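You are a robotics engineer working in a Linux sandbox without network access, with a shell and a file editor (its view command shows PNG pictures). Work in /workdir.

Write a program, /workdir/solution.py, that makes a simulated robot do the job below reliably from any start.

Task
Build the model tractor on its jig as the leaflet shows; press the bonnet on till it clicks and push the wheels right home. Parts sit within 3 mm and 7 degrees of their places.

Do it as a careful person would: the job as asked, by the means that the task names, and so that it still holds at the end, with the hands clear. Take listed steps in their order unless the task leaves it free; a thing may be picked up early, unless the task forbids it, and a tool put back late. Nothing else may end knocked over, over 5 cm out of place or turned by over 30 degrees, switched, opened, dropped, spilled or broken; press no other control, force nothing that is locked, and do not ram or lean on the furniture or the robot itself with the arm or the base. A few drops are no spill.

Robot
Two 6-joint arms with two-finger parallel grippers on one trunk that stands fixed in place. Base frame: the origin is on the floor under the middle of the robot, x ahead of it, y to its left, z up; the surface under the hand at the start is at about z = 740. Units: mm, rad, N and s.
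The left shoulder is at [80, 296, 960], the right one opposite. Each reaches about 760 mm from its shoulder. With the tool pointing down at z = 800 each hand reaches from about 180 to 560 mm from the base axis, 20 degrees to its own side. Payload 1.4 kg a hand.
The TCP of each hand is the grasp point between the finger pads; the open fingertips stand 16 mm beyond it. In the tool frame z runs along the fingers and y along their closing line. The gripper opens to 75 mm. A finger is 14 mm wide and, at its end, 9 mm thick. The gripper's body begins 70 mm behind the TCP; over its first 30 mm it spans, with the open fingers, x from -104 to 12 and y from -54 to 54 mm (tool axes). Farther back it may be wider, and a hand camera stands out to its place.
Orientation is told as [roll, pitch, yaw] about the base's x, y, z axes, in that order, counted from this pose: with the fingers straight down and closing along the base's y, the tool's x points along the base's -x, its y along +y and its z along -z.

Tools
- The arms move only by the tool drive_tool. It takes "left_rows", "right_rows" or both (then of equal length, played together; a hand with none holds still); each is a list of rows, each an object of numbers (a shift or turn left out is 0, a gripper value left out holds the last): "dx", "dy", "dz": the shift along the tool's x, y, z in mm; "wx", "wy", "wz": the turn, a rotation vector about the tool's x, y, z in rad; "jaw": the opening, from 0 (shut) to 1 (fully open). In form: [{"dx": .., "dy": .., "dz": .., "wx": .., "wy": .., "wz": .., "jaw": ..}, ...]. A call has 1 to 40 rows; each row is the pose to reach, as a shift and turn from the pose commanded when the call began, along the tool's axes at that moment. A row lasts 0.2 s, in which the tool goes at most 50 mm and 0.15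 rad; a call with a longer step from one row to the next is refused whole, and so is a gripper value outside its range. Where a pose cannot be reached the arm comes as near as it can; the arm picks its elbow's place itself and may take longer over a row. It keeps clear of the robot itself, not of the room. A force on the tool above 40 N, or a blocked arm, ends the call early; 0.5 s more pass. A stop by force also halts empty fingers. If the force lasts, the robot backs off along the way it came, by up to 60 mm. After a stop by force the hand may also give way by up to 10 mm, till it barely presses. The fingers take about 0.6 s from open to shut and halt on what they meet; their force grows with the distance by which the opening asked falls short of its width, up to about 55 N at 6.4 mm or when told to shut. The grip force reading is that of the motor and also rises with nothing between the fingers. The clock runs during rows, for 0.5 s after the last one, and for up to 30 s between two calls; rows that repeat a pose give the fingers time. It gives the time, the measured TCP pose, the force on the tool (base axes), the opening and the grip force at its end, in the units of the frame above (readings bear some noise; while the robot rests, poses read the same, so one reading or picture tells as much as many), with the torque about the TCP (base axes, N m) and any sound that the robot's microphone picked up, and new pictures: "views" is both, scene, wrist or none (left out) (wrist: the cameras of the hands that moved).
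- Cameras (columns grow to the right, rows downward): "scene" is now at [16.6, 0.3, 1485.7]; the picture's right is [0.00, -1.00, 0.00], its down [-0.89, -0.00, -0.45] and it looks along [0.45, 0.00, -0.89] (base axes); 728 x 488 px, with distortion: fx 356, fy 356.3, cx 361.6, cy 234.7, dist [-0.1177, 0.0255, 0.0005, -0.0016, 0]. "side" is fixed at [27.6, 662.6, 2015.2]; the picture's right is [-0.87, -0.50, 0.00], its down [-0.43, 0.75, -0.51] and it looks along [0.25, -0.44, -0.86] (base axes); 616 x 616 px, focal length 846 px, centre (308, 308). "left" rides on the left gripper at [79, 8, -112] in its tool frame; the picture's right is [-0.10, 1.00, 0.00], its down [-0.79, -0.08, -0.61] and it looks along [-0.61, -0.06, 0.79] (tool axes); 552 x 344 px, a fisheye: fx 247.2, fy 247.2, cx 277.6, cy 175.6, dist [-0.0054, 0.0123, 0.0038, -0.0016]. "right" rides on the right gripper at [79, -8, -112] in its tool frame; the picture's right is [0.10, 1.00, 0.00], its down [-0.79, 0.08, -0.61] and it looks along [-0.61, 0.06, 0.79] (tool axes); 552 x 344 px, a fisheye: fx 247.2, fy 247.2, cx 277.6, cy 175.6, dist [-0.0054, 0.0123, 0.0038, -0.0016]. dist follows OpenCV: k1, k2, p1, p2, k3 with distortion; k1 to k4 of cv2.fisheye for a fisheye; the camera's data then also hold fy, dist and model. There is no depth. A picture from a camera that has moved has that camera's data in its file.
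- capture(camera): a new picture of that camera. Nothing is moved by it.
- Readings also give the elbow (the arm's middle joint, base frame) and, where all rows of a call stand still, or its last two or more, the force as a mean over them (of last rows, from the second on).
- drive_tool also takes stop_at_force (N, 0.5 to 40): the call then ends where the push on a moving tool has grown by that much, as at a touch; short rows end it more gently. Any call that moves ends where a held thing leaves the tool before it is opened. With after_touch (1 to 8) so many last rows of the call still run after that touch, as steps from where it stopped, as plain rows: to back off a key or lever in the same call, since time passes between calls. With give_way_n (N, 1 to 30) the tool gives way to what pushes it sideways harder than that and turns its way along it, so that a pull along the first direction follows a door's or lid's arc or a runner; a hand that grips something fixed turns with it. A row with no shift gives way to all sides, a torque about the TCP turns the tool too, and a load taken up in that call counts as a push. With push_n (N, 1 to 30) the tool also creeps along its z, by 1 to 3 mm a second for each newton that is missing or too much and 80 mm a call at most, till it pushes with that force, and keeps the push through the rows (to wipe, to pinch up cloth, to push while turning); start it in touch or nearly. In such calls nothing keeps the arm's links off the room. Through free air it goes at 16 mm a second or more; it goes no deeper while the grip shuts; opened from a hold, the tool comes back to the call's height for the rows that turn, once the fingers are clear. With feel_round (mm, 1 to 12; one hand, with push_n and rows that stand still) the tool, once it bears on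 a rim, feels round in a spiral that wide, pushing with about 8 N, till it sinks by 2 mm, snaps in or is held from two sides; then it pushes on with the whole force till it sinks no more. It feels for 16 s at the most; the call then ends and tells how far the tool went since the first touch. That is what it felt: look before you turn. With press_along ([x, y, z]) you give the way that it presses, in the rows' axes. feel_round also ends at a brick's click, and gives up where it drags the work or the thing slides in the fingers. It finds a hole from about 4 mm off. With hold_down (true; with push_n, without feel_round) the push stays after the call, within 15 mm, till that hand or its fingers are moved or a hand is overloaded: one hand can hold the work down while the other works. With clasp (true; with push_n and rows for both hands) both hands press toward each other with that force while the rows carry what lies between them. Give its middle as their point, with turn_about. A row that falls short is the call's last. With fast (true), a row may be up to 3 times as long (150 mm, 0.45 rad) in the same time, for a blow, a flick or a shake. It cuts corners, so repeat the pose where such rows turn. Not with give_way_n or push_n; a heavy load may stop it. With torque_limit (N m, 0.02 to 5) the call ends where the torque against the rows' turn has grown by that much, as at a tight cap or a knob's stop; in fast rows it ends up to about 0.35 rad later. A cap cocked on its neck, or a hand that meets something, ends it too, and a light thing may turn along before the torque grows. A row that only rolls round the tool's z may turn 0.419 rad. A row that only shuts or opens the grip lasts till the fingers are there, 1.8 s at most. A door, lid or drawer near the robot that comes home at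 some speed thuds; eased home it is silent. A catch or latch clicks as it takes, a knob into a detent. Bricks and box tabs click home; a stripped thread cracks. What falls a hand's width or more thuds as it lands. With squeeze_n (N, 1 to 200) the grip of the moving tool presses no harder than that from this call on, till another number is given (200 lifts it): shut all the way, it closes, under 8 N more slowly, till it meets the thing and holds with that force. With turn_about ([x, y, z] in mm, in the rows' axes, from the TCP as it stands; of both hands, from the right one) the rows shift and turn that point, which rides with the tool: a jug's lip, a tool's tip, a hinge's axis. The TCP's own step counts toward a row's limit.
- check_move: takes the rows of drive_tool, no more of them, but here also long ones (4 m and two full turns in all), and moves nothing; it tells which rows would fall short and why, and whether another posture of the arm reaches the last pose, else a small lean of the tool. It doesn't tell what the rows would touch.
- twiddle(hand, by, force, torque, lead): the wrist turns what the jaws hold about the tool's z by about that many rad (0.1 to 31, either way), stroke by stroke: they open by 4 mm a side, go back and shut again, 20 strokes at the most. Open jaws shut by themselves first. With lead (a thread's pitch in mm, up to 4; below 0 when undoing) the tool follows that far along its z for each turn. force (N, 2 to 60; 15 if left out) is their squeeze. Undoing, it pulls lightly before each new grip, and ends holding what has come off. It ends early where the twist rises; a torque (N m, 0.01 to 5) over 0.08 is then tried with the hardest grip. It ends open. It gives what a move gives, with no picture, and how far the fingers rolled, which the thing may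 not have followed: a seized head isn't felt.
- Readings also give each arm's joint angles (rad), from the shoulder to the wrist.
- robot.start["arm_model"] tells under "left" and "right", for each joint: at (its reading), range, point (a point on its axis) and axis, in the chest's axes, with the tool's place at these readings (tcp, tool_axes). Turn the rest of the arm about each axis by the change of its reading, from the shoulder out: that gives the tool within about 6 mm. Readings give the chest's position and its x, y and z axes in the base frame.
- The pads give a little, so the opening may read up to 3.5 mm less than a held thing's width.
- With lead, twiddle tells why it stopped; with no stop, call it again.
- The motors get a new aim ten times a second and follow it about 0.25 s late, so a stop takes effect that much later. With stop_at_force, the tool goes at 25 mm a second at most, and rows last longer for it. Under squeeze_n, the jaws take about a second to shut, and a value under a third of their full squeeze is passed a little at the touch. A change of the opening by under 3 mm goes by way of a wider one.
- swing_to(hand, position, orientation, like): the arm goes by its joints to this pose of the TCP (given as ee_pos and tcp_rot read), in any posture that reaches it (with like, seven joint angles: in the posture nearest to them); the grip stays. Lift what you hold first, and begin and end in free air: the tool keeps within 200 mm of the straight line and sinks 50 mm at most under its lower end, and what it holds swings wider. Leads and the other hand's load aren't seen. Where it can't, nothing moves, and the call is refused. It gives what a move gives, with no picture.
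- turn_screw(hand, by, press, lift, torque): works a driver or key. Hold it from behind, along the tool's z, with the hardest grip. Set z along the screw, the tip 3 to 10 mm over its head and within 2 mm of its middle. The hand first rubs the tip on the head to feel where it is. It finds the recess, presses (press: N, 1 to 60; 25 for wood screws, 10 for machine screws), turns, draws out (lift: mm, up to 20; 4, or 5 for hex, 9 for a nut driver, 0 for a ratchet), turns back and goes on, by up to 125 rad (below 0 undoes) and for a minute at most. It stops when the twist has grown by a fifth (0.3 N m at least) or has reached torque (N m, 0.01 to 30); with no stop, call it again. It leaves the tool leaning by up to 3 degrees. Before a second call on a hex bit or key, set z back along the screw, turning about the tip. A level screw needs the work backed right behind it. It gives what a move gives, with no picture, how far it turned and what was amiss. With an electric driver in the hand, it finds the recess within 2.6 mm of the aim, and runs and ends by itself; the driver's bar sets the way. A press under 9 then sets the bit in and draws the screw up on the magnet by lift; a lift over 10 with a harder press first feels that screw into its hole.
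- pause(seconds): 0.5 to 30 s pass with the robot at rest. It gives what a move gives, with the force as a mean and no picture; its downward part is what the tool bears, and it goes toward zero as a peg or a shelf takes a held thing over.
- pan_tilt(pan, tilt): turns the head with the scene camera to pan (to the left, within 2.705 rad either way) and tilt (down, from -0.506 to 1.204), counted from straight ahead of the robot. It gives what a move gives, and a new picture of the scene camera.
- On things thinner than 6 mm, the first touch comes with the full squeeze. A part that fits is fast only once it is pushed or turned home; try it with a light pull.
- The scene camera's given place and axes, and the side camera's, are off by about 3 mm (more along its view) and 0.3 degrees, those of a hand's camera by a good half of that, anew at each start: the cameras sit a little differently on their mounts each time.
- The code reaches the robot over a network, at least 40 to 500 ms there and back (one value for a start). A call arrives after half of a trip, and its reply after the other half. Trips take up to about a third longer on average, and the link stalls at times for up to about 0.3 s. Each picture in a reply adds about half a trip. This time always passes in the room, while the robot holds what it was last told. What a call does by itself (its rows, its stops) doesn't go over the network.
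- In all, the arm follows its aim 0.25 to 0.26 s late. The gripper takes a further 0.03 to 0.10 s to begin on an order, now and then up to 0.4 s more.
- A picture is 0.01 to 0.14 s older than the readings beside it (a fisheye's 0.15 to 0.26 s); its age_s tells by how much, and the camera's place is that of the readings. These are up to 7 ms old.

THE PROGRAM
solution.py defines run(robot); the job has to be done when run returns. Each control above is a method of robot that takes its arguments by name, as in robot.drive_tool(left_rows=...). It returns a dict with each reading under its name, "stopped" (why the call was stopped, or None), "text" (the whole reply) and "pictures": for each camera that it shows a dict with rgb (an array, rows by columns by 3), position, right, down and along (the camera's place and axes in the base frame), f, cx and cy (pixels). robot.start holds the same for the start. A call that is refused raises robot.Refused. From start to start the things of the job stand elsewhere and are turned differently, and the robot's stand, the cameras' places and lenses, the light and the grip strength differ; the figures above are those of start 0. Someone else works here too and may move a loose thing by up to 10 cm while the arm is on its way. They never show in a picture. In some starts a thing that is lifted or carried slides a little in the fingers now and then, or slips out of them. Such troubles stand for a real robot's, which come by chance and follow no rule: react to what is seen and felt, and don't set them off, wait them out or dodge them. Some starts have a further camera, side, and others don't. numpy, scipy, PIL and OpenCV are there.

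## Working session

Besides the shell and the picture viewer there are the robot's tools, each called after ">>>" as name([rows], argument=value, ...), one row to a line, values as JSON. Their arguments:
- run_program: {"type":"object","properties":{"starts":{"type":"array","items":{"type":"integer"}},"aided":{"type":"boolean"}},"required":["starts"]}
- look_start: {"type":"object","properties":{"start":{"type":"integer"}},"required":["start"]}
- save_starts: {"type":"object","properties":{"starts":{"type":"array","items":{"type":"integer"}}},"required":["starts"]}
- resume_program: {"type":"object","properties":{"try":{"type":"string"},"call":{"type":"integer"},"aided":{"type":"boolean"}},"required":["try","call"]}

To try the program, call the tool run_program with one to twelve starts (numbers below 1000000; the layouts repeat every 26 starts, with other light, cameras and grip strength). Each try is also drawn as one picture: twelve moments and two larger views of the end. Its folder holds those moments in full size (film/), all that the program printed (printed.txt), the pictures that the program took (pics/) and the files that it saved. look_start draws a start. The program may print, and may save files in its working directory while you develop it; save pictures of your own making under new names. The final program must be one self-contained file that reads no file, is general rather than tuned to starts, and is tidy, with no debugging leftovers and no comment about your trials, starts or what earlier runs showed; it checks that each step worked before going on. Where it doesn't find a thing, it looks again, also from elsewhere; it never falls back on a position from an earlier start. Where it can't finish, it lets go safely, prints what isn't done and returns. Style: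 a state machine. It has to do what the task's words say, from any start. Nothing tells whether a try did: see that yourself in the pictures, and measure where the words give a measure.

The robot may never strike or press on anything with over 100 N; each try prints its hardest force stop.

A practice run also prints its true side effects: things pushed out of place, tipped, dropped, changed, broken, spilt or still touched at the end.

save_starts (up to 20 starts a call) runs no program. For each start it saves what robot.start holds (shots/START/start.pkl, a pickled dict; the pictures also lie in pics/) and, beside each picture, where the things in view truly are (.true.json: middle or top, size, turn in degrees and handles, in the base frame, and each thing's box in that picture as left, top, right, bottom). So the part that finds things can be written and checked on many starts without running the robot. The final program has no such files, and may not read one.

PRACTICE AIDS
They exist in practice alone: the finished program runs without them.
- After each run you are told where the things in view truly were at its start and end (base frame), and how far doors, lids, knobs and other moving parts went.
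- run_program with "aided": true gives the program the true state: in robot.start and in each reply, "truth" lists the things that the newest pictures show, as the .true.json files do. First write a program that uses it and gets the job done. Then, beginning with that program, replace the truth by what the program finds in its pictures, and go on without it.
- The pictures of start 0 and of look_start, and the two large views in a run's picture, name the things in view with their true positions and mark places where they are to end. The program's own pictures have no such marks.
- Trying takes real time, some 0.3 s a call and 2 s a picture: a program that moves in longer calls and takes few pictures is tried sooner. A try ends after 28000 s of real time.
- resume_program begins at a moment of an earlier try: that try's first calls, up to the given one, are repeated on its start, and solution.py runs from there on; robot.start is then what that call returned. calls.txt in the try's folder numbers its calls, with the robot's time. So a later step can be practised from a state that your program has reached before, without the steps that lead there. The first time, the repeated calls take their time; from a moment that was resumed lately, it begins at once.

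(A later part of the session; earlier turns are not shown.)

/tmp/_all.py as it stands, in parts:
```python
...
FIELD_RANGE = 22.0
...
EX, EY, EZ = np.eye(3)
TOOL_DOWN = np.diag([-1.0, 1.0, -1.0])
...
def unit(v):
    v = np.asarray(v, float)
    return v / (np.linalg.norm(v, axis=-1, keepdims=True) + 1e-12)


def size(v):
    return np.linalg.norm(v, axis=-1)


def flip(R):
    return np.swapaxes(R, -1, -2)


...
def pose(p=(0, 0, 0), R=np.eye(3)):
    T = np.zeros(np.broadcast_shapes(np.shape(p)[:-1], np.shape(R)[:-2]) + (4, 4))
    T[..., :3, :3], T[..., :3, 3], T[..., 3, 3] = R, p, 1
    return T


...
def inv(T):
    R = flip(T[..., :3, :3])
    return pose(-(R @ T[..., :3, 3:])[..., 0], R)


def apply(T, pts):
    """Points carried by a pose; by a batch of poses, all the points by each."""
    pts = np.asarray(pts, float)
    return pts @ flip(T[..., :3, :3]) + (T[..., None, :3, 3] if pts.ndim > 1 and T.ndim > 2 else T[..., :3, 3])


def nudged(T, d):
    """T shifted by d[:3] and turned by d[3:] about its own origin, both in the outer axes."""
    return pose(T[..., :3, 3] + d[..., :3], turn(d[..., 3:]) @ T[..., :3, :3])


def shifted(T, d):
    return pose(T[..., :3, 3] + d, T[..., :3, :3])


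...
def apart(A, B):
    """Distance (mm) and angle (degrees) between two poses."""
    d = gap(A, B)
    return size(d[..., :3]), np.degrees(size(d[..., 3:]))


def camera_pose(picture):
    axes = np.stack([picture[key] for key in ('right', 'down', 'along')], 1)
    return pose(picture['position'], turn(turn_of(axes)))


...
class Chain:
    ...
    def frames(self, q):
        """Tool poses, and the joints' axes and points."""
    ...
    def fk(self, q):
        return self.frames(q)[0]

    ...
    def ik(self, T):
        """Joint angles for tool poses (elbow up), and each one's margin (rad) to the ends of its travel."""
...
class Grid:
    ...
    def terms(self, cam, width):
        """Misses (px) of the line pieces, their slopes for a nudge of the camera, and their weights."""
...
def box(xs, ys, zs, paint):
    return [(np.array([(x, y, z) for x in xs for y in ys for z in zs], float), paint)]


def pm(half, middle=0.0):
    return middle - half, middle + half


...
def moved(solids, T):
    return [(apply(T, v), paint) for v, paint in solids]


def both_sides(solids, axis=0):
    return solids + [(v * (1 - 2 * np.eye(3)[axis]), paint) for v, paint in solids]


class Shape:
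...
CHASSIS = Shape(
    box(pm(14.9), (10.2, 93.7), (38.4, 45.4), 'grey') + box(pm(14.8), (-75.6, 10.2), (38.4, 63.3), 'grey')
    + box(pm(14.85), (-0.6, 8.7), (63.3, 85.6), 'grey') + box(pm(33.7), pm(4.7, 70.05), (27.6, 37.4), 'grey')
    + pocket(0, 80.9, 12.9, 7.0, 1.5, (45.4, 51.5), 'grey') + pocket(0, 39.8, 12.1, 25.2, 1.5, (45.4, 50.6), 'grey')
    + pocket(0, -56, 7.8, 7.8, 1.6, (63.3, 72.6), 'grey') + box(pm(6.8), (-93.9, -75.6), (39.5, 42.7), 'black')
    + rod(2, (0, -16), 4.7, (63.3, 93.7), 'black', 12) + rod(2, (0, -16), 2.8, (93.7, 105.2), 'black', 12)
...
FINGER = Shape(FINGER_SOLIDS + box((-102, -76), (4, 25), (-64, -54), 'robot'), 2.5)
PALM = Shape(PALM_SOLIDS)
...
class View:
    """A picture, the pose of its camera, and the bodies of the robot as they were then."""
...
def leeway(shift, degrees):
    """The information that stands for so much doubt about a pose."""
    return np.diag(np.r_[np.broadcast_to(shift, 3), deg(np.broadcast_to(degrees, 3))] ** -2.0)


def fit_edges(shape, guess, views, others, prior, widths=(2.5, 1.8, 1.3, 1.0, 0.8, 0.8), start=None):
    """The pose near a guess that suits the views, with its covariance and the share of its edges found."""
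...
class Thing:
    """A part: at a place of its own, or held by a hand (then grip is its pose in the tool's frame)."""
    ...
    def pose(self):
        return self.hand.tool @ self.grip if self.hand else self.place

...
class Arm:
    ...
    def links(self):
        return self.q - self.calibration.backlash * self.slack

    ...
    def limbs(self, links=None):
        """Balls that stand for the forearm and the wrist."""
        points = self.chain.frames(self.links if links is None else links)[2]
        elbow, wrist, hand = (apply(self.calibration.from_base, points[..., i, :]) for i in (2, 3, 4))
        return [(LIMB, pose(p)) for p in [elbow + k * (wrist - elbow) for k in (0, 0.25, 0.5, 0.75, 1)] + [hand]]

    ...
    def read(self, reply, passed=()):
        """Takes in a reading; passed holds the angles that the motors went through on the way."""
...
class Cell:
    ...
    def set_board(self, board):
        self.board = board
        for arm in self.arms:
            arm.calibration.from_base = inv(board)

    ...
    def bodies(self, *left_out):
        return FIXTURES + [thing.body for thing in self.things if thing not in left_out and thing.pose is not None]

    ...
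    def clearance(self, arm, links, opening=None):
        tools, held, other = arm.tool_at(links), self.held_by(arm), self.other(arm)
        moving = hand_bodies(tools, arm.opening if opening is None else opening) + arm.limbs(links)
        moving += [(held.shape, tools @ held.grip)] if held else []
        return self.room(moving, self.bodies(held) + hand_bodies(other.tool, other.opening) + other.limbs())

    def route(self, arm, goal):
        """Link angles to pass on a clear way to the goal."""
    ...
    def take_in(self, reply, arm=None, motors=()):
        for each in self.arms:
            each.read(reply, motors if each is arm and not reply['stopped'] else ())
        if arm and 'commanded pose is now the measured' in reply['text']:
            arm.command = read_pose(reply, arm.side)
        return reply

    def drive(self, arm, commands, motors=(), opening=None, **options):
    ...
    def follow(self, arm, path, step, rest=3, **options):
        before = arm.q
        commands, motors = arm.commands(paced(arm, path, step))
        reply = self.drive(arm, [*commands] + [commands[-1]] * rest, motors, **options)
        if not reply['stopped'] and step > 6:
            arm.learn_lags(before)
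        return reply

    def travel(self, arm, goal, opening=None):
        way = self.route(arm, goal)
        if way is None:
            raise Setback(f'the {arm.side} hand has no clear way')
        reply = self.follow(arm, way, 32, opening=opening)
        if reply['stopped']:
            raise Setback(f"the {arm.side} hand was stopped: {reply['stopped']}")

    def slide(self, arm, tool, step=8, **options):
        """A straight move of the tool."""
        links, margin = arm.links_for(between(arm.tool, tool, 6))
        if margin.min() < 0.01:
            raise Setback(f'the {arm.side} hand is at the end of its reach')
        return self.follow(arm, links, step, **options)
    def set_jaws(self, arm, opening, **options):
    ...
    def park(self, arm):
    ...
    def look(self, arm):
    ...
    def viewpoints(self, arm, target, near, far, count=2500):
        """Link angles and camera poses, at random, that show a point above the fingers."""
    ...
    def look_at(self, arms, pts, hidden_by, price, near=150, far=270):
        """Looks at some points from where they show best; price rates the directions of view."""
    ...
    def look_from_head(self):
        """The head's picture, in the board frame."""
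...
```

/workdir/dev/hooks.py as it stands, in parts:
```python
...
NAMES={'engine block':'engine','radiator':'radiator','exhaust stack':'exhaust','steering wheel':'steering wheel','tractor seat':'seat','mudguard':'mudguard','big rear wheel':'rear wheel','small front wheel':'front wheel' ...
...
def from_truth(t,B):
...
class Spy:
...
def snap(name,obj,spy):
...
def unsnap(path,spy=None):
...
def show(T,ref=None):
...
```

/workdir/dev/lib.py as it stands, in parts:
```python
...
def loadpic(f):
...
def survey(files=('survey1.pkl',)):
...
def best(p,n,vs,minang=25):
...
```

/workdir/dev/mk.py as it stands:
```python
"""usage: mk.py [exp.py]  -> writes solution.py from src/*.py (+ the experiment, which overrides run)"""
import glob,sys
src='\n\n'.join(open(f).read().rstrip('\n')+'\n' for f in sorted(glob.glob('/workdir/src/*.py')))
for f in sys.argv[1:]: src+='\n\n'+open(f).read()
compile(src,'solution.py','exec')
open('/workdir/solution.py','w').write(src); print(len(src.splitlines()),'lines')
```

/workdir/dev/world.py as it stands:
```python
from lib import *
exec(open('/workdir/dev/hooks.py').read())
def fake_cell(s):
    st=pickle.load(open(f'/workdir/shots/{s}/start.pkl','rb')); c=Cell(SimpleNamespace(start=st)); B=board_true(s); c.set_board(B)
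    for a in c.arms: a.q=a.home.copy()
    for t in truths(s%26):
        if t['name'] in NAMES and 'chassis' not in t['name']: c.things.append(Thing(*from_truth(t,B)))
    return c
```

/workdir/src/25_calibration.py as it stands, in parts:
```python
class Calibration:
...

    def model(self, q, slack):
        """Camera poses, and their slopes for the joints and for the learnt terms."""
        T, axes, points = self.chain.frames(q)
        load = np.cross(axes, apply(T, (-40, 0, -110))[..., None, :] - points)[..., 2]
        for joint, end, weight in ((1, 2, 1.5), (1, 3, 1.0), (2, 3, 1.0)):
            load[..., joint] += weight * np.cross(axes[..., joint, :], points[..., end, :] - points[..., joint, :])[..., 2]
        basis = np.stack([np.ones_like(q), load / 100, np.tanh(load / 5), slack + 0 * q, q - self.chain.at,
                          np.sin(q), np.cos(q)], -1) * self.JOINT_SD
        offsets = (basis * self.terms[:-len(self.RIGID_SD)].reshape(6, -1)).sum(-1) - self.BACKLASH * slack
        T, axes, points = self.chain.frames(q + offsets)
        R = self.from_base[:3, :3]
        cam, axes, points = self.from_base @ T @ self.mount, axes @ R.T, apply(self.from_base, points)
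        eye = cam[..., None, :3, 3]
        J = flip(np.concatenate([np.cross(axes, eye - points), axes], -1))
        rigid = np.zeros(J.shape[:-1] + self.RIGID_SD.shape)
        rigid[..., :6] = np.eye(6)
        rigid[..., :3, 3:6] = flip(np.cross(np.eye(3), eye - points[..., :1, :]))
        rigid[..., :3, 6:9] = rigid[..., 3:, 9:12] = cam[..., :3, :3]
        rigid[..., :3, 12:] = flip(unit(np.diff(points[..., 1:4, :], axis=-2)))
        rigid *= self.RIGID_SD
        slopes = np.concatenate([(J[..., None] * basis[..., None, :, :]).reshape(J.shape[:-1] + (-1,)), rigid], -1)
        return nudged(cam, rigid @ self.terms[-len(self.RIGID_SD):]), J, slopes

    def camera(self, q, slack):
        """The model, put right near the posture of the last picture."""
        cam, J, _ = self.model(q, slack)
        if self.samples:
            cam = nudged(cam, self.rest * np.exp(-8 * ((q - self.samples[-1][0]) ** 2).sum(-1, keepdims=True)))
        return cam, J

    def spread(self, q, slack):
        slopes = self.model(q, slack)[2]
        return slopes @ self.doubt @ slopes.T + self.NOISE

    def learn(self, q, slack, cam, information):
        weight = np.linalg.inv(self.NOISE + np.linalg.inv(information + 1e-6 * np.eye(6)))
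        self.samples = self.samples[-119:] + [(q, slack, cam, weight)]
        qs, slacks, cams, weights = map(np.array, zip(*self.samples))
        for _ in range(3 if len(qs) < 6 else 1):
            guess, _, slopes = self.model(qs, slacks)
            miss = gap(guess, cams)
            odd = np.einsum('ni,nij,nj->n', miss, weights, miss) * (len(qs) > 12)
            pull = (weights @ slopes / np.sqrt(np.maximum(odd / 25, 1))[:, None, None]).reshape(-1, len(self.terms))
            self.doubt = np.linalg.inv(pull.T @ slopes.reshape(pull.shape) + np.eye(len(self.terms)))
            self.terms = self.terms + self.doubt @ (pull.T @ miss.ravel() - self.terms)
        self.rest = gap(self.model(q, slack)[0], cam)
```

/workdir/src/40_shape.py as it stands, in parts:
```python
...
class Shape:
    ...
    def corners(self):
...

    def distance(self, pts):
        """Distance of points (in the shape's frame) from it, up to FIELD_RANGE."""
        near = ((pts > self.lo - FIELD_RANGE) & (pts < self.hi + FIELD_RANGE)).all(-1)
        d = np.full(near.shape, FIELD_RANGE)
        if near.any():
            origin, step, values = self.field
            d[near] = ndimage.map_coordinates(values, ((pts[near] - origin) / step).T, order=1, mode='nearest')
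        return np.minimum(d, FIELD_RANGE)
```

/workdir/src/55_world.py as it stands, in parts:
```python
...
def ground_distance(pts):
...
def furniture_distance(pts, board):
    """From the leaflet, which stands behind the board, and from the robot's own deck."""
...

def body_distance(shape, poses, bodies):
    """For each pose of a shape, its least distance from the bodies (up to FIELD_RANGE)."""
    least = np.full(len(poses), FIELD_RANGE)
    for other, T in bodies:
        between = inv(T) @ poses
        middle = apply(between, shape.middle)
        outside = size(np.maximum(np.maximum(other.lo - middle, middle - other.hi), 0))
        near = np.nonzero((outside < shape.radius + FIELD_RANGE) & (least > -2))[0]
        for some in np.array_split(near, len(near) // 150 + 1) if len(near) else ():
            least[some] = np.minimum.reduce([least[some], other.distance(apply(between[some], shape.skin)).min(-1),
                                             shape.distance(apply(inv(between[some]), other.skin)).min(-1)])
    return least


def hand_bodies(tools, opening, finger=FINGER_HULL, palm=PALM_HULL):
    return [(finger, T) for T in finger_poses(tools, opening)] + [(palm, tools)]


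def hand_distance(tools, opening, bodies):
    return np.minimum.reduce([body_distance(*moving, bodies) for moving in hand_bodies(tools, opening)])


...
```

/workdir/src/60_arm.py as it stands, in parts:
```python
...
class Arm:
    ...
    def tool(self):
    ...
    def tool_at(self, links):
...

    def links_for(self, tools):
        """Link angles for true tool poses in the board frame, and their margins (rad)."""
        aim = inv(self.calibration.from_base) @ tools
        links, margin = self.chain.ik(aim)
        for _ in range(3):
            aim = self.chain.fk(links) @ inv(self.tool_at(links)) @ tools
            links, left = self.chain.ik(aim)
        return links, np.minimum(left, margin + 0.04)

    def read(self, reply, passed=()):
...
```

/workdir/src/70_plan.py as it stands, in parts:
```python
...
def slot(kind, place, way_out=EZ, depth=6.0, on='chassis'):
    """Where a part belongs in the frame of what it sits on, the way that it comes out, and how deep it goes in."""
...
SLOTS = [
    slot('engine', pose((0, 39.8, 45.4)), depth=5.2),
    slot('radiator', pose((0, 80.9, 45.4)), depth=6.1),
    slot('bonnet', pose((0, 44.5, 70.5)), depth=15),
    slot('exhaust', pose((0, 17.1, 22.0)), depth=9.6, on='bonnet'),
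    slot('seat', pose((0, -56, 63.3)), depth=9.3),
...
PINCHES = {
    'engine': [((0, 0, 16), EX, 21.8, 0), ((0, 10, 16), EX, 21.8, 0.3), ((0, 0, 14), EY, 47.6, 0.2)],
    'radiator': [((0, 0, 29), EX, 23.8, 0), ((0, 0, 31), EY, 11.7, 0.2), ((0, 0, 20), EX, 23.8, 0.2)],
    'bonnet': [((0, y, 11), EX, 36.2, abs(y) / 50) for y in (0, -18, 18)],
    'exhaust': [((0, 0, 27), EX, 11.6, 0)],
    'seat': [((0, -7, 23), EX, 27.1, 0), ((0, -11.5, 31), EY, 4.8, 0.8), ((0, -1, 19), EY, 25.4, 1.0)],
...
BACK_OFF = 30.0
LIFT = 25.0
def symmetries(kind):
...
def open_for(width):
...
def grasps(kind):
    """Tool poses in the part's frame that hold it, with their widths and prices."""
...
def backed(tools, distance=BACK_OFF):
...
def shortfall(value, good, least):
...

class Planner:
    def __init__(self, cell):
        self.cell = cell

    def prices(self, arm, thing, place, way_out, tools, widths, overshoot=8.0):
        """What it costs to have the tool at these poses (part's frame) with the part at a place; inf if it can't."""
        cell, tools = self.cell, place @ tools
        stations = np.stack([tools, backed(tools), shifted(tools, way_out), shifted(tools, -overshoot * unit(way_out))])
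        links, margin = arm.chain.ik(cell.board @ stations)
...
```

```bash
kill -- -$(cat /tmp/bash_jobs.1000/bf72fd888a5d/pid); cd /workdir && python3 - <<'E'
p='/workdir/src/40_shape.py'; s=open(p).read()
i=s.index("    def distance(self, pts):")
s=s[:i]+'''    def outside(self, pts):
        """Distance of points (in the shape's frame) from the box round it."""
        return size(np.maximum(np.maximum(self.lo - pts, pts - self.hi), 0))

    def nearness(self, poses, pts, limit):
        """For each pose of a set of points, its least distance from the shape, up to a limit."""
        origin, step, values = self.field
        M = (np.dstack([poses[:, :3, :3], poses[:, :3, 3] - self.middle]) / step).astype(np.float32)
        at = M @ np.vstack([pts.T, np.ones(len(pts))]).astype(np.float32)
        half = ((self.hi - self.middle + limit) / step).astype(np.float32)
        i, j = np.nonzero((np.abs(at[:, 0]) < half[0]) & (np.abs(at[:, 1]) < half[1]) & (np.abs(at[:, 2]) < half[2]))
        least = np.full(len(poses), limit)
        if len(i):
            d = ndimage.map_coordinates(values, (at[i, :, j] + (self.middle - origin) / step).T, order=1, mode='nearest')
            first = np.nonzero(np.diff(i, prepend=-1))[0]
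            least[i[first]] = np.minimum(np.minimum.reduceat(d, first), limit)
        return least
'''
open(p,'w').write(s)
p='/workdir/src/55_world.py'; s=open(p).read()
i=s.index("def body_distance"); j=s.index("def hand_bodies")
s=s[:i]+'''def body_distance(shape, poses, bodies, limit=FIELD_RANGE):
    """For each pose of a shape, its least distance from the bodies, up to a limit."""
    least, middles = np.full(len(poses), limit), apply(poses, shape.middle)
    for other, T in bodies:
        near = np.nonzero((other.outside(apply(inv(T), middles)) < shape.radius + limit) & (least > -2))[0]
        if len(near):
            near = near[shape.outside(apply(inv(poses[near]), apply(T, other.middle))) < other.radius + limit]
        for some in np.array_split(near, len(near) // 150 + 1) if len(near) else ():
            there = inv(T) @ poses[some]
            least[some] = np.minimum.reduce([least[some], other.nearness(there, shape.skin, limit),
                                             shape.nearness(inv(there), other.skin, limit)])
    return least


'''+s[j:]
s=s.replace('''def hand_distance(tools, opening, bodies):
    return np.minimum.reduce([body_distance(*moving, bodies) for moving in hand_bodies(tools, opening)])''','''def hand_distance(tools, opening, bodies, limit=6.0):
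    return np.minimum.reduce([body_distance(*moving, bodies, limit) for moving in hand_bodies(tools, opening)])''')
open(p,'w').write(s)
p='/workdir/src/70_plan.py'; s=open(p).read()
i=s.index("class Planner:")
s=s[:i]+'''class Choices:
    """What some grasps cost an arm with a part at one place, for each turn that leaves the part as it is.

    The prices begin as lower bounds; the room round the hand is checked only for grasps that are asked about."""

    def __init__(self, cell, arm, thing, place, way_out, some, overshoot=8.0):
        self.cell, self.arm, self.way_out, self.bodies = cell, arm, way_out, cell.bodies(thing)
        self.places = place @ symmetries(thing.kind)
        self.tools, self.openings = self.places[:, None] @ some.tools, open_for(some.widths)
        self.links, margin = arm.chain.ik(cell.board @ self.tools)
        self.prices, good = np.full(margin.shape, np.inf), np.nonzero(margin > 0.07)
        tools = self.tools[good]
        if len(tools):
            passed = np.stack([backed(tools), shifted(tools, way_out), shifted(tools, -overshoot * unit(way_out))])
            margin = np.minimum(margin[good], arm.chain.ik(cell.board @ passed)[1].min(0))
            ground = ground_distance(corners(hand_bodies(tools, self.openings[good[1]], FINGER, PALM))).min(-1)
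            self.prices[good] = shortfall(margin, 0.2, 0.07) + shortfall(ground, 3.0, -0.5)
        self.exact = np.isinf(self.prices)

    @property
    def least(self):
        return self.prices.min(0)

    def best_place(self, grasp):
        return self.places[self.prices[:, grasp].argmin()]

    def check(self, which):
        """Makes the least price of these grasps exact; tells whether any was not."""
        turns = self.prices[:, which].argmin(0)
        turns, which = (index[~self.exact[turns, which]] for index in (turns, which))
        if len(which) == 0:
            return False
        tools, openings, extra = self.tools[turns, which], self.openings[which], np.zeros(len(which))
        whole = corners(hand_bodies(tools, openings) + self.arm.limbs(self.links[turns, which]))
        extra += shortfall(furniture_distance(whole, self.cell.board).min(-1), 20, 6)
        for passed in (tools, backed(tools, BACK_OFF / 2), backed(tools), shifted(tools, self.way_out)):
            good = np.isfinite(extra)
            extra[good] += shortfall(hand_distance(passed[good], openings[good], self.bodies), 6.0, 0.5) / 2
        self.prices[turns, which] += extra
        self.exact[turns, which] = True
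        return True


def cheapest(prices, choices, count=1):
    """The grasps whose prices, with those of all the choices, are least; and these sums."""
    while True:
        total = prices + sum(choice.least for choice in choices)
        order = np.argsort(total)[:np.isfinite(total).sum()]
        if all(choice.exact[choice.prices[:, order[:count]].argmin(0), order[:count]].all() for choice in choices):
            return order[:count], total[order[:count]]
        for choice in choices:
            choice.check(order[:count + 30])


class Planner:
    def __init__(self, cell):
        self.cell = cell

    def slot_pose(self, slot):
        base = next(thing for thing in self.cell.things if thing.kind == slot.on).pose
        return base @ slot.place, base[:3, :3] @ slot.way_out

    def fitting(self, arm, thing, slot, some):
        place, way_out = self.slot_pose(slot)
        return Choices(self.cell, arm, thing, place, way_out * (slot.depth + 15), some, overshoot=20)

    def picking(self, arm, thing, place, some):
        return Choices(self.cell, arm, thing, place, EZ * LIFT, some)
'''
open(p,'w').write(s)
E
cat > dev/t16.py <<'E'
from world import *
for k in PINCHES: print(k,len(grasps(k).tools),end='; ')
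print()
for s in eval(sys.argv[1]):
    c=fake_cell(s); p=Planner(c); o=[]; t0=time.time()
    for sl in SLOTS:
        g=grasps(sl.kind); best=(np.inf,)
        ths=[t for t in c.things if t.kind==sl.kind and not t.slot]
        goal=[p.fitting(a,ths[0],sl,g) for a in c.arms]; picks=[]
        for th in ths:
            for a,gp in zip(c.arms,goal):
                pk=p.picking(a,th,th.place,g); picks.append(pk); i,tot=cheapest(g.prices,[gp,pk])
                if len(i) and tot[0]<best[0]: best=(tot[0],a.side[0],th)
        th=best[2] if len(best)>1 else ths[0]; th.slot=sl; th.place=p.slot_pose(sl)[0]
        f=lambda xs:'/'.join('%.1f'%np.r_[cheapest(g.prices,[x])[1],np.inf][0] for x in xs).replace('inf','-')
        o.append('%s %s'%(sl.kind[:3],'%s%.1f'%(best[1],best[0]) if len(best)>1 else 'X(p%s g%s)'%(f(picks),f(goal))))
    print(s,c.board[:2,3].astype(int),' '.join(o),'%.0fs'%(time.time()-t0),flush=True)
E
cd dev; timeout 500 python3 t16.py "range(26)"
```

```text
engine 432; radiator 432; bonnet 432; exhaust 144; seat 327; steering wheel 144; mudguard 350; front wheel 288; rear wheel 120; 
0 [420  50] eng l0.1 rad l0.0 bon l0.0 exh l0.0 sea l0.4 ste l0.1 mud X(p0.1/-/0.3/- g0.1/0.1) mud X(p0.1/- g0.0/0.0) fro l1.1 fro l0.8 rea r1.0 rea r0.3 12s
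1 [470   0] eng l0.1 rad l0.0 bon l0.2 exh l0.0 sea r0.8 ste l0.1 mud X(p1.0/-/-/0.7 g1.0/0.1) mud X(p-/0.7 g0.0/0.0) fro X(p2.8/0.0/-/0.2 g0.0/-) fro X(p-/0.2 g0.0/0.0) rea r0.1 rea r0.1 6s
2 [420   0] eng l0.1 rad l0.0 bon l0.0 exh l0.0 sea X(p0.0/1.0 g0.2/0.0) ste r0.0 mud X(p-/-/-/0.4 g0.6/0.0) mud X(p-/0.4 g0.0/0.0) fro X(p0.3/0.0/-/0.0 g0.0/-) fro X(p-/0.0 g0.0/0.0) rea r0.1 rea r0.1 16s
3 [370 -50] eng l0.1 rad l0.0 bon l0.0 exh l0.0 sea l0.2 ste r0.0 mud X(p0.0/0.0/-/0.0 g0.9/0.0) mud X(p-/0.0 g0.2/0.2) fro r0.6 fro r1.5 rea r0.1 rea r0.1 19s
4 [420   0] eng r0.1 rad l0.0 bon l0.0 exh l0.0 sea l0.2 ste r0.0 mud X(p-/-/-/0.8 g0.6/0.0) mud X(p-/0.8 g0.0/0.0) fro X(p0.3/0.0/-/0.0 g0.0/-) fro X(p-/0.0 g0.0/0.0) rea r0.1 rea r0.1 17s
5 [420   0] eng l0.1 rad l0.0 bon l0.0 exh l0.0 sea X(p0.4/- g0.2/0.0) ste r0.0 mud X(p-/-/0.5/0.5 g0.6/0.0) mud X(p0.5/0.5 g0.0/0.0) fro X(p0.3/0.0/-/0.0 g0.0/-) fro X(p-/0.0 g0.0/0.0) rea r0.1 rea r0.1 14s
6 [470 100] eng l0.1 rad l0.0 bon l0.0 exh l0.0 sea X(p-/- g0.0/0.0) ste l0.3 mud X(p0.3/-/0.4/0.4 g0.1/-) mud X(p0.4/0.4 g0.0/0.0) fro X(p0.0/0.0/-/0.7 g0.0/-) fro X(p-/0.7 g0.0/0.0) rea X(p0.0/0.0/0.0/0.0 g-/-) rea r0.3 9s
7 [ 420 -100] eng r0.0 rad l0.0 bon l0.3 exh l0.0 sea X(p0.0/- g0.8/0.0) ste r0.2 mud X(p-/0.4/0.3/0.4 g-/0.0) mud r0.4 fro r0.6 fro r0.7 rea r0.1 rea r0.1 11s
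8 [370  50] eng r0.1 rad l0.0 bon l0.0 exh l0.0 sea l0.8 ste l0.3 mud X(p0.4/-/-/0.4 g0.0/0.0) mud X(p-/0.4 g0.2/0.2) fro l0.5 fro l0.5 rea X(p0.0/0.0/0.0/0.0 g-/-) rea r0.3 15s
9 [420  50] eng l0.1 rad l0.0 bon l0.0 exh l0.0 sea l0.1 ste l0.3 mud X(p0.4/-/0.3/- g0.1/0.1) mud X(p0.3/- g0.0/0.0) fro l1.1 fro l0.8 rea r1.0 rea r0.3 13s
10 [470 -50] eng X(p0.2/0.2 g0.1/0.1) rad l0.0 bon l0.2 exh l0.0 sea l0.9 ste l0.1 mud X(p-/-/-/1.4 g-/0.0) mud X(p-/1.4 g0.0/0.0) fro X(p-/0.0/-/0.1 g0.0/-) fro X(p-/0.1 g0.0/0.0) rea r0.1 rea r0.1 8s
11 [370 100] eng l0.4 rad l0.0 bon l0.0 exh l0.0 sea l0.8 ste l0.3 mud X(p0.4/0.1/-/- g0.0/0.0) mud X(p-/- g0.2/0.2) fro l0.5 fro l0.5 rea X(p0.0/0.0/0.0/0.0 g-/-) rea r0.3 15s
12 [420   0] eng l0.1 rad X(p0.0/- g0.0/0.0) bon l0.0 exh l0.0 sea X(p1.0/- g0.2/0.0) ste l0.2 mud X(p0.4/-/-/0.8 g0.6/0.0) mud X(p-/0.8 g0.0/0.0) fro X(p0.3/0.0/-/0.0 g0.0/-) fro X(p-/0.0 g0.0/0.0) rea r0.1 rea r0.1 14s
13 [470   0] eng l0.1 rad l0.0 bon X(p0.0/- g0.0/0.0) exh l0.0 sea X(p0.0/- g0.8/0.0) ste l0.3 mud X(p0.4/0.4/0.4/- g1.0/0.1) mud X(p0.4/- g0.0/0.0) fro X(p2.8/0.0/-/0.2 g0.0/-) fro X(p-/0.2 g0.0/0.0) rea r0.1 rea r0.1 10s
14 [420   0] eng l0.1 rad l0.0 bon l0.0 exh l0.0 sea l0.8 ste r0.1 mud X(p0.5/-/0.4/0.5 g0.6/0.0) mud X(p0.4/0.5 g0.0/0.0) fro X(p0.3/0.0/-/0.0 g0.0/-) fro X(p-/0.0 g0.0/0.0) rea r0.1 rea r0.1 16s
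15 [470  50] eng l0.5 rad l0.0 bon l0.0 exh l0.0 sea l1.2 ste l0.2 mud X(p-/-/-/- g0.9/0.5) mud X(p-/- g0.0/0.0) fro X(p0.0/0.0/-/0.5 g0.0/-) fro X(p-/0.5 g0.0/0.0) rea r0.5 rea r0.3 12s
16 [470   0] eng X(p0.2/0.2 g0.1/0.1) rad l0.0 bon l0.2 exh l0.0 sea X(p0.0/- g0.8/0.0) ste l0.1 mud X(p-/-/0.2/0.4 g1.0/0.1) mud l0.8 fro X(p2.8/0.0/-/0.3 g0.0/-) fro X(p-/0.3 g0.0/0.0) rea r0.1 rea r0.1 11s
17 [470 100] eng l0.1 rad l0.0 bon l0.0 exh l0.0 sea l0.0 ste l0.1 mud X(p-/-/-/0.6 g0.1/-) mud X(p-/0.6 g0.0/0.0) fro X(p0.0/0.0/-/0.7 g0.0/-) fro X(p-/0.7 g0.0/0.0) rea X(p0.0/0.0/0.0/0.0 g-/-) rea r0.3 11s
18 [520  50] eng l0.1 rad l0.0 bon l0.1 exh l0.0 sea l0.8 ste l0.1 mud X(p0.4/-/0.3/0.3 g-/-) mud X(p0.3/0.3 g0.0/0.0) fro X(p2.7/0.0/-/- g0.7/-) fro X(p-/- g0.0/0.0) rea X(p0.0/0.0/-/0.0 g-/-) rea r0.3 6s
19 [420 -50] eng l0.3 rad l0.0 bon l0.0 exh l0.0 sea r0.0 ste l0.1 mud X(p-/0.6/0.4/- g0.9/0.0) mud X(p0.4/- g0.0/0.0) fro r0.6 fro r0.7 rea r0.1 rea r0.1 10s
20 [370 100] eng X(p-/- g0.1/0.1) rad l0.0 bon l0.0 exh l0.0 sea l0.0 ste l0.3 mud X(p-/0.4/0.6/0.9 g0.0/0.0) mud X(p0.6/- g0.2/0.2) fro l0.5 fro l0.5 rea X(p0.0/0.0/0.0/0.0 g-/-) rea r0.3 14s
21 [370   0] eng l0.1 rad l0.0 bon l0.0 exh l0.0 sea l0.5 ste r0.0 mud X(p0.4/-/-/- g0.1/0.0) mud X(p-/- g0.2/0.2) fro r0.6 fro l0.7 rea r0.2 rea r0.3 13s
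22 [420  50] eng l0.1 rad l0.0 bon l0.0 exh l0.0 sea l0.8 ste r0.1 mud X(p0.4/-/-/- g0.1/0.1) mud X(p-/- g0.0/0.0) fro l1.1 fro l0.8 rea r1.0 rea r0.3 12s
23 [ 420 -100] eng r0.9 rad l0.0 bon l0.3 exh l0.0 sea r0.8 ste l0.1 mud X(p-/-/-/0.4 g-/0.0) mud X(p-/0.4 g0.0/0.0) fro r0.6 fro r0.7 rea r0.1 rea r0.1 9s
24 [470 -50] eng l0.1 rad l0.0 bon l0.0 exh l0.0 sea X(p0.4/- g0.8/0.0) ste l0.1 mud X(p-/-/0.5/0.4 g-/0.0) mud X(p0.5/0.4 g0.0/0.0) fro X(p-/0.0/-/0.1 g0.0/-) fro X(p-/0.1 g0.0/0.0) rea r0.1 rea r0.1 7s
25 [520  50] eng l0.1 rad l0.0 bon l0.1 exh l0.0 sea X(p0.0/- g0.8/0.0) ste l0.1 mud X(p0.2/0.4/0.4/- g-/-) mud X(p0.4/- g0.0/0.0) fro X(p2.7/0.0/-/- g0.7/-) fro X(p-/- g0.0/0.0) rea X(p0.0/0.0/-/0.0 g-/-) rea r0.3 7s
```

```bash
cd /workdir && python3 - <<'E'
p='/workdir/src/25_calibration.py'; s=open(p).read()
old=s[s.index("    def model(self, q, slack):"):s.index("    def spread")]
new='''    def model(self, q, slack):
        """Camera poses, their slopes for the joints and for the rigid terms, and the joint terms' factors."""
        T, axes, points = self.chain.frames(q)
        load = np.cross(axes, apply(T, (-40, 0, -110))[..., None, :] - points)[..., 2]
        for joint, end, weight in ((1, 2, 1.5), (1, 3, 1.0), (2, 3, 1.0)):
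            load[..., joint] += weight * np.cross(axes[..., joint, :], points[..., end, :] - points[..., joint, :])[..., 2]
        factors = np.stack([np.ones_like(q), load / 100, np.tanh(load / 5), slack + 0 * q, q - self.chain.at,
                            np.sin(q), np.cos(q)], -1) * self.JOINT_SD
        offsets = (factors * self.terms[:-len(self.RIGID_SD)].reshape(6, -1)).sum(-1) - self.BACKLASH * slack
        T, axes, points = self.chain.frames(q + offsets)
        R = self.from_base[:3, :3]
        cam, axes, points = self.from_base @ T @ self.mount, axes @ R.T, apply(self.from_base, points)
        eye = cam[..., None, :3, 3]
        J = flip(np.concatenate([np.cross(axes, eye - points), axes], -1))
        rigid = np.zeros(J.shape[:-1] + self.RIGID_SD.shape)
        rigid[..., :6] = np.eye(6)
        rigid[..., :3, 3:6] = flip(np.cross(np.eye(3), eye - points[..., :1, :]))
        rigid[..., :3, 6:9] = rigid[..., 3:, 9:12] = cam[..., :3, :3]
        rigid[..., :3, 12:] = flip(unit(np.diff(points[..., 1:4, :], axis=-2)))
        rigid *= self.RIGID_SD
        return nudged(cam, rigid @ self.terms[-len(self.RIGID_SD):]), J, rigid, factors

    def slopes(self, q, slack):
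        """Camera poses, and their slopes for all the learnt terms."""
        cam, J, rigid, factors = self.model(q, slack)
        return cam, np.concatenate([(J[..., None] * factors[..., None, :, :]).reshape(J.shape[:-1] + (-1,)), rigid], -1)

    def camera(self, q, slack):
        """The model, put right near the posture of the last picture."""
        cam, J = self.model(q, slack)[:2]
        if self.samples:
            cam = nudged(cam, self.rest * np.exp(-8 * ((q - self.samples[-1][0]) ** 2).sum(-1, keepdims=True)))
        return cam, J

'''
s=s.replace(old,new).replace("slopes = self.model(q, slack)[2]","slopes = self.slopes(q, slack)[1]").replace("guess, _, slopes = self.model(qs, slacks)","guess, slopes = self.slopes(qs, slacks)")
open(p,'w').write(s)
p='/workdir/src/60_arm.py'; s=open(p).read()
s=s.replace('''    def links_for(self, tools):
        """Link angles for true tool poses in the board frame, and their margins (rad)."""
        aim = inv(self.calibration.from_base) @ tools
        links, margin = self.chain.ik(aim)
        for _ in range(3):
            aim = self.chain.fk(links) @ inv(self.tool_at(links)) @ tools
            links, left = self.chain.ik(aim)
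        return links, np.minimum(left, margin + 0.04)
''','''    def links_for(self, tools, rounds=3):
        """Link angles for true tool poses in the board frame, and their margins (rad)."""
        links, margin = self.chain.ik(inv(self.calibration.from_base) @ tools)
        links, margin, tools = links.reshape(-1, 6), np.reshape(margin, -1), np.asarray(tools)
        near = np.nonzero(margin > -0.15)[0]
        for _ in range(rounds if len(near) else 0):
            error = self.chain.fk(links[near]) @ inv(self.tool_at(links[near]))
            links[near], margin[near] = self.chain.ik(error @ tools.reshape(-1, 4, 4)[near])
        return links.reshape(tools.shape[:-2] + (6,)), margin.reshape(tools.shape[:-2])
''')
open(p,'w').write(s)
E
cat > dev/e6.py <<'E'
def first(text): return ' | '.join(l for l in text.split('\n') if not l.startswith(('left_','right_','t:','chest','head')) and 'joints allow' not in l)
class X:
    def __init__(s,robot):
        s.robot=robot; s.cell=c=Cell(robot); s.p=Planner(c)
        ex=[t for t in robot.start['truth'] if t['name']=='exhaust stack'][0]['centre']; c.set_board(pose((ex[0]-55,ex[1]-160,750))); s.B=c.board
        for a in c.arms: c.follow(a,[a.home],35)
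        c.look_from_head()
        for t in robot.truth:
            if t['name'] in NAMES and 'chassis' not in t['name']: c.things.append(Thing(*from_truth(t,c.board)))
        for a in c.arms:
            for i,p in enumerate([(-60,230,0),(100,230,0),(0,70,50),(-60,0,30),(60,0,30),(0,-55,60)]):
                p=np.array(p)*[1,a.sign if i<2 else 1,1.]
                v=c.look_at([a],p+box(pm(20),pm(20),(0,20),'')[0][0],[],lambda d:2*(d[:,2]+1)+c.random.random(len(d)),200,270)
                if v.trust<1: print('no fix',i)
                if i==0:
                    sh=Shape(both_sides(moved(FINGER.solids,pose((0,a.opening/2,0))),1),2); v=View({**robot.last['pictures'][a.side]},a.mount,[])
                    f=fit_edges(sh,pose(),[v],[(PALM,pose())],leeway(1.7,0.2),(4,3,2,1.5,1.2,1,1)); print('mount',show(f.pose),'%.2f'%f.share)
                    a.mount=inv(f.pose)@a.mount
            c.park(a)
        for t in c.things:
            f=fit_edges(t.shape,t.place,c.views,c.bodies(t),leeway((2,2,0.5),(1,1,3))); print(t.kind,show(f.pose,t.place),'%.2f'%f.share); t.place=f.pose
    def truth(s,kind):
        s.cell.look_from_head(); return [(np.array(t['centre'])-s.B[:3,3],t['yaw'],t.get('tilt')) for t in s.robot.truth if NAMES.get(t['name'])==kind]
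    def pick(s,sl):
        c=s.cell; g=grasps(sl.kind); best=None
        for th in [t for t in c.things if t.kind==sl.kind and not t.slot]:
            for a in c.arms:
                pk,gp=s.p.picking(a,th,th.place,g),s.p.fitting(a,th,sl,g); i,tot=cheapest(g.prices,[gp,pk])
                if len(i) and (best is None or tot[0]<best[0]): best=(tot[0],a,th,i[0],pk.best_place(i[0]))
        _,a,th,i,th.place=best; G=g.tools[i]; w=g.widths[i]; c.park(c.other(a))
        print('PICK',sl.kind,a.side,'price %.1f'%best[0],'w',w,'fingers',(th.place@G)[:3,2])
        c.travel(a,a.links_for(backed(th.place@G))[0],open_for(w)); v=c.look(a)
        f=fit_edges(th.shape,th.place,[v],c.bodies(th),leeway(0.7,1)); print(' refit',show(f.pose,th.place),'%.2f'%f.share); th.place=f.pose
        c.slide(a,th.place@G,rest=4); print(' at',show(a.tool,th.place@G))
        r=c.set_jaws(a,0); v=c.look(a); grip=inv(a.tool)@th.place
        H=grip@G; w3=np.cross(H[:3,1],EY); H=nudged(H,np.r_[0,-H[1,3],0,w3]); th.grip=H@inv(G); th.hand=a
        print(' width',a.opening,r[a.side+'_grip_force'],first(r['text']))
        r=c.slide(a,shifted(a.tool,EZ*LIFT)); print(' lifted',a.opening,first(r['text'])); s.w=w
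        return a,th
    def measure(s,a,th,pts):
        c=s.cell; own=c.look(a); d0=unit(pts.mean(0)-own.eye)
        v=c.look_at([c.other(a)],pts,c.bodies(th),lambda d:2*np.abs(d@d0)+1.5*np.abs(d@s.way)**2,170,280)
        f=fit_edges(th.shape,th.pose,[own,v],c.bodies(th),leeway(2,4)); print(' inhand',show(f.pose,th.pose),'%.2f'%f.share,np.sqrt(np.diag(f.doubt))[:3]*10,s.robot.file); th.grip=inv(a.tool)@f.pose
        f=fit_edges(CHASSIS,c.chassis.place,[own,v],c.bodies(c.chassis),leeway(1,1)); print(' chassis',show(f.pose),'%.2f'%f.share); c.chassis.place=f.pose
    def goal(s,a,th,sl):
        place=s.p.slot_pose(sl)[0]@symmetries(th.kind); return place[apart(place,th.pose)[1].argmin()]
    def hover(s,a,th,sl):
        c=s.cell; gp=s.p.fitting(a,th,sl,SimpleNamespace(tools=inv(th.grip)[None],widths=np.array([s.w]))); cheapest(np.zeros(1),[gp]); print(' fit price',gp.least)
        place=gp.best_place(0); s.way=way=s.p.slot_pose(sl)[1]
        c.travel(a,a.links_for(shifted(place,way*(sl.depth+18))@inv(th.grip))[0])
        skin=apply(th.pose,th.shape.skin); low=skin[np.argsort(skin@way)[:len(skin)//2]]
        s.measure(a,th,low[::len(low)//25])
        c.slide(a,shifted(s.goal(a,th,sl),way*(sl.depth+2))@inv(th.grip),4,rest=4); s.status(a,th,sl,'hover')
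    def status(s,a,th,sl,tag):
        c=s.cell; vs=[c.look(b) for b in c.arms]; f=fit_edges(th.shape,th.pose,vs,c.bodies(th),leeway(2,4)); g=s.goal(a,th,sl)
        print(' '+tag,'by arm',show(th.pose,g),'seen',show(f.pose,g),'%.2f'%f.share,s.robot.file)
        if th.hand: th.grip=inv(a.tool)@f.pose
        else: th.place=f.pose
        f=fit_edges(CHASSIS,c.chassis.place,vs,c.bodies(c.chassis),leeway(1,1)); print('   chassis',show(f.pose)); c.chassis.place=f.pose
    def resync(s,a):
        T=a.chain.fk(a.q); r=s.robot.swing_to(hand=a.side,position=T[:3,3].tolist(),orientation=Rotation.from_matrix(T[:3,:3]@TOOL_DOWN).as_euler('xyz').tolist()); a.command=T; s.cell.take_in(r); return r
    def feel(s,a,th,sl,push=8,wide=4):
        c=s.cell; r=c.drive(a,[a.command]*3,push_n=push,feel_round=wide,press_along=(-s.way@a.tool[:3,:3]).tolist()); print(' FEEL',r['t'],first(r['text']),r[a.side+'_force'],'lag',a.lag*1e3); s.status(a,th,sl,'felt')
    def release(s,a,th,sl):
        c=s.cell; th.place=th.pose; th.hand=None; th.slot=sl; c.set_jaws(a,open_for(s.w)); c.slide(a,backed(a.tool)); s.status(a,th,sl,'free'); print(' truth',s.truth(th.kind))
E
cat > dev/x.py <<'E'
def run(robot):
    robot=Spy(robot); x=X(robot); snap('survey',x,robot)
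    sl=SLOTS[0]; a,th=x.pick(sl); x.hover(a,th,sl); snap('hover',(x,a,th),robot); x.feel(a,th,sl); snap('felt',(x,a,th),robot)
E
python3 dev/mk.py dev/hooks.py dev/e6.py dev/x.py
```

```text
1476 lines
```

>>> run_program(starts=[19], aided=true)

```text
start 19: the program crashed; ended at 151 s after 41 calls; force stops 0; side effects: tr engine is still touched; picture: runs/012_start19/film.png
truly, at the start (base frame, mm): engine block middle [299.0, 189.0, 765.0], turned 159.0 degrees; radiator middle [333.0, 20.0, 770.0], turned -16.0 degrees; exhaust stack middle [475.0, 110.0, 776.0], turned -90.0 degrees; steering wheel middle [513.0, 190.0, 756.0], turned 12.0 degrees; tractor seat middle [266.0, -11.0, 759.0], turned 146.0 degrees; mudguard middle [499.0, -222.0, 759.0], turned -155.0 degrees; big rear wheel middle [340.0, -240.0, 791.0], turned -90.0 degrees; small front wheel middle [555.0, -185.0, 774.0], turned -90.0 degrees; mudguard middle [539.0, 3.0, 759.0], turned -166.0 degrees; big rear wheel middle [440.0, -300.0, 791.0], turned -90.0 degrees; small front wheel middle [555.0, -280.0, 774.0], turned -90.0 degrees; bonnet middle [405.0, 156.0, 766.0], turned -90.0 degrees; tractor chassis middle [420.0, -50.0, 816.0], turned -90.0 degrees; tractor kit board middle [455.0, -50.0, 769.0], turned -90.0 degrees
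truly, at the end (base frame, mm): engine block middle [420.0, -8.0, 833.0], turned 90.0 degrees; radiator middle [333.0, 20.0, 770.0], turned -16.0 degrees; exhaust stack middle [475.0, 110.0, 776.0], turned -90.0 degrees; steering wheel middle [513.0, 190.0, 756.0], turned 12.0 degrees; tractor seat middle [266.0, -11.0, 759.0], turned 146.0 degrees; mudguard middle [499.0, -222.0, 759.0], turned -155.0 degrees; big rear wheel middle [340.0, -240.0, 791.0], turned -90.0 degrees; small front wheel middle [555.0, -185.0, 774.0], turned -90.0 degrees; mudguard middle [539.0, 3.0, 759.0], turned -166.0 degrees; big rear wheel middle [440.0, -300.0, 791.0], turned -90.0 degrees; small front wheel middle [555.0, -280.0, 774.0], turned -90.0 degrees; bonnet middle [405.0, 156.0, 766.0], turned -90.0 degrees; tractor chassis middle [420.0, -50.0, 816.0], turned -90.0 degrees; tractor kit board middle [455.0, -50.0, 769.0], turned -90.0 degrees; tractor leaflet middle [769.0, -53.0, 873.0], turned -94.0 degrees
mount (-0.3 2.2 0.3|-0.0 -0.2 -0.0) 0.66
mount (1.6 -0.9 1.1|0.3 -0.0 -0.3) 0.77
chassis (0.2 -0.0 -0.1|-0.0 -0.2 0.0) 0.79
engine (0.1 -0.1 0.5|-0.2 -0.7 0.3) 0.75
radiator (0.2 -0.2 0.4|-0.3 -0.3 0.6) 0.84
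exhaust (0.2 0.0 0.1|-0.2 -0.0 0.1) 0.79
steering wheel (-0.2 -0.2 -0.4|0.2 0.4 -0.3) 0.79
seat (0.0 -0.5 0.9|-1.4 -0.2 0.9) 0.82
mudguard (0.1 -0.2 -0.1|-0.9 -0.7 0.5) 0.83
rear wheel (-0.1 0.3 -0.2|-0.4 -0.1 0.0) 0.73
front wheel (0.0 0.0 -0.3|0.1 -0.4 1.3) 0.79
mudguard (-0.0 0.4 -0.2|0.2 -0.9 -0.2) 0.83
rear wheel (0.1 0.2 0.3|-0.2 -0.3 0.4) 0.79
front wheel (-0.0 0.2 -0.2|0.1 0.1 1.1) 0.77
bonnet (0.0 -0.3 -0.1|0.1 -0.0 0.0) 0.83
PICK engine left price 0.2 w 21.8 fingers [ 0.2 -0.1 -1. ]
 refit (0.0 0.1 -0.0|-0.7 -0.9 -0.5) 0.64
 at (1.0 1.1 2.1|-0.4 0.2 -0.3)
 width 20.4 57.0 
 lifted 20.4 
 fit price [0.1]
Traceback (most recent call last):
  File "solution.py", line 1476, in run
    sl=SLOTS[0]; a,th=x.pick(sl); x.hover(a,th,sl); snap('hover',(x,a,th),robot); x.feel(a,th,sl); snap('felt',(x,a,th),robot)
                                  ~~~~~~~^^^^^^^^^
  File "solution.py", line 1458, in hover
    s.measure(a,th,low[::len(low)//25])
    ~~~~~~~~~^^^^^^^^^^^^^^^^^^^^^^^^^^
  File "solution.py", line 1448, in measure
    v=c.look_at([c.other(a)],pts,c.bodies(th),lambda d:2*np.abs(d@d0)+1.5*np.abs(d@s.way)**2,170,280)
  File "solution.py", line 1198, in look_at
    raise Setback('no hand can look there')
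<run_path>.Setback: no hand can look there
```

```bash
cd /workdir && ls runs/012_start19/ && tail -8 runs/012_start19/calls.txt && cat > dev/t17.py <<'E'
from world import *
exec(open('/workdir/dev/e6.py').read())
x=unsnap('/workdir/runs/012_start19/snap_*survey.pkl'); c=x.cell; a,b=c.arms
p=loadpic(sorted(glob.glob('/workdir/runs/012_start19/pics/*_left.png'))[-1]); a.q=a.chain.ik(camera_pose(p)@inv(a.read_mount))[0]; a.opening=20
print(a.tool)
t=time.time(); links,cams=c.viewpoints(b,np.array([0,40,72.]),170,280); print(len(links),time.time()-t)
t=time.time(); cl=c.clearance(b,links); print(np.histogram(cl),time.time()-t)
good=np.nonzero(cl>18)[0]
for i in good[:5]: t=time.time(); print(c.route(b,links[i]) is not None,time.time()-t)
print(c.clearance(b,b.links[None]))
E
cd dev; python3 t17.py
```

```text
calls.txt
film
film.png
pics
printed.txt
snap_0033_survey.pkl
solution.py
34 137.9 s drive_tool
35 138.0 s capture
36 141.0 s drive_tool
37 142.0 s drive_tool
38 142.2 s capture
39 144.8 s drive_tool
40 150.3 s drive_tool
41 150.4 s captureTraceback (most recent call last):
  File "/workdir/dev/t17.py", line 3, in <module>
    x=unsnap('/workdir/runs/012_start19/snap_*survey.pkl'); c=x.cell; a,b=c.arms
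  File "<string>", line 48, in unsnap
  File "<string>", line 43, in persistent_load
KeyError: 'X'
```

```bash
cd /workdir && sed -i "s|^exec(open('/workdir/dev/hooks.py').read())|import inspect\ndef use(*fs):\n    for f in fs: exec(compile(open('/workdir/dev/'+f).read(),f,'exec'),inspect.stack()[1].frame.f_globals)\nuse('hooks.py')|" dev/world.py && sed -i "s|^from world import \*$|exec(open('/workdir/dev/world.py').read())|; s|^exec(open('/workdir/dev/e6.py').read())|use('e6.py')|" dev/t17.py && sed -i "s|^from lib import \*$|exec(open('/workdir/dev/lib.py').read())|" dev/world.py && cd dev && python3 t17.py
```

```text
[[ 0.   1.   0.  -1.4]
 [ 1.  -0.  -0.2 41.8]
 [-0.2  0.  -1.  88.7]
 [ 0.   0.   0.   1. ]]
1580 0.09809350967407227
(array([  1,   1,   4,  90, 351, 316, 329, 279, 114,  95]), array([-65.3, -56.6, -47.9, -39.1, -30.4, -21.7, -12.9,  -4.2,   4.5,  13.3,  22. ])) 3.7566258907318115
True 1.7874715328216553
False 5.413438558578491
False 1.9594078063964844
True 0.10411787033081055
False 2.335750102996826
[22.]
```

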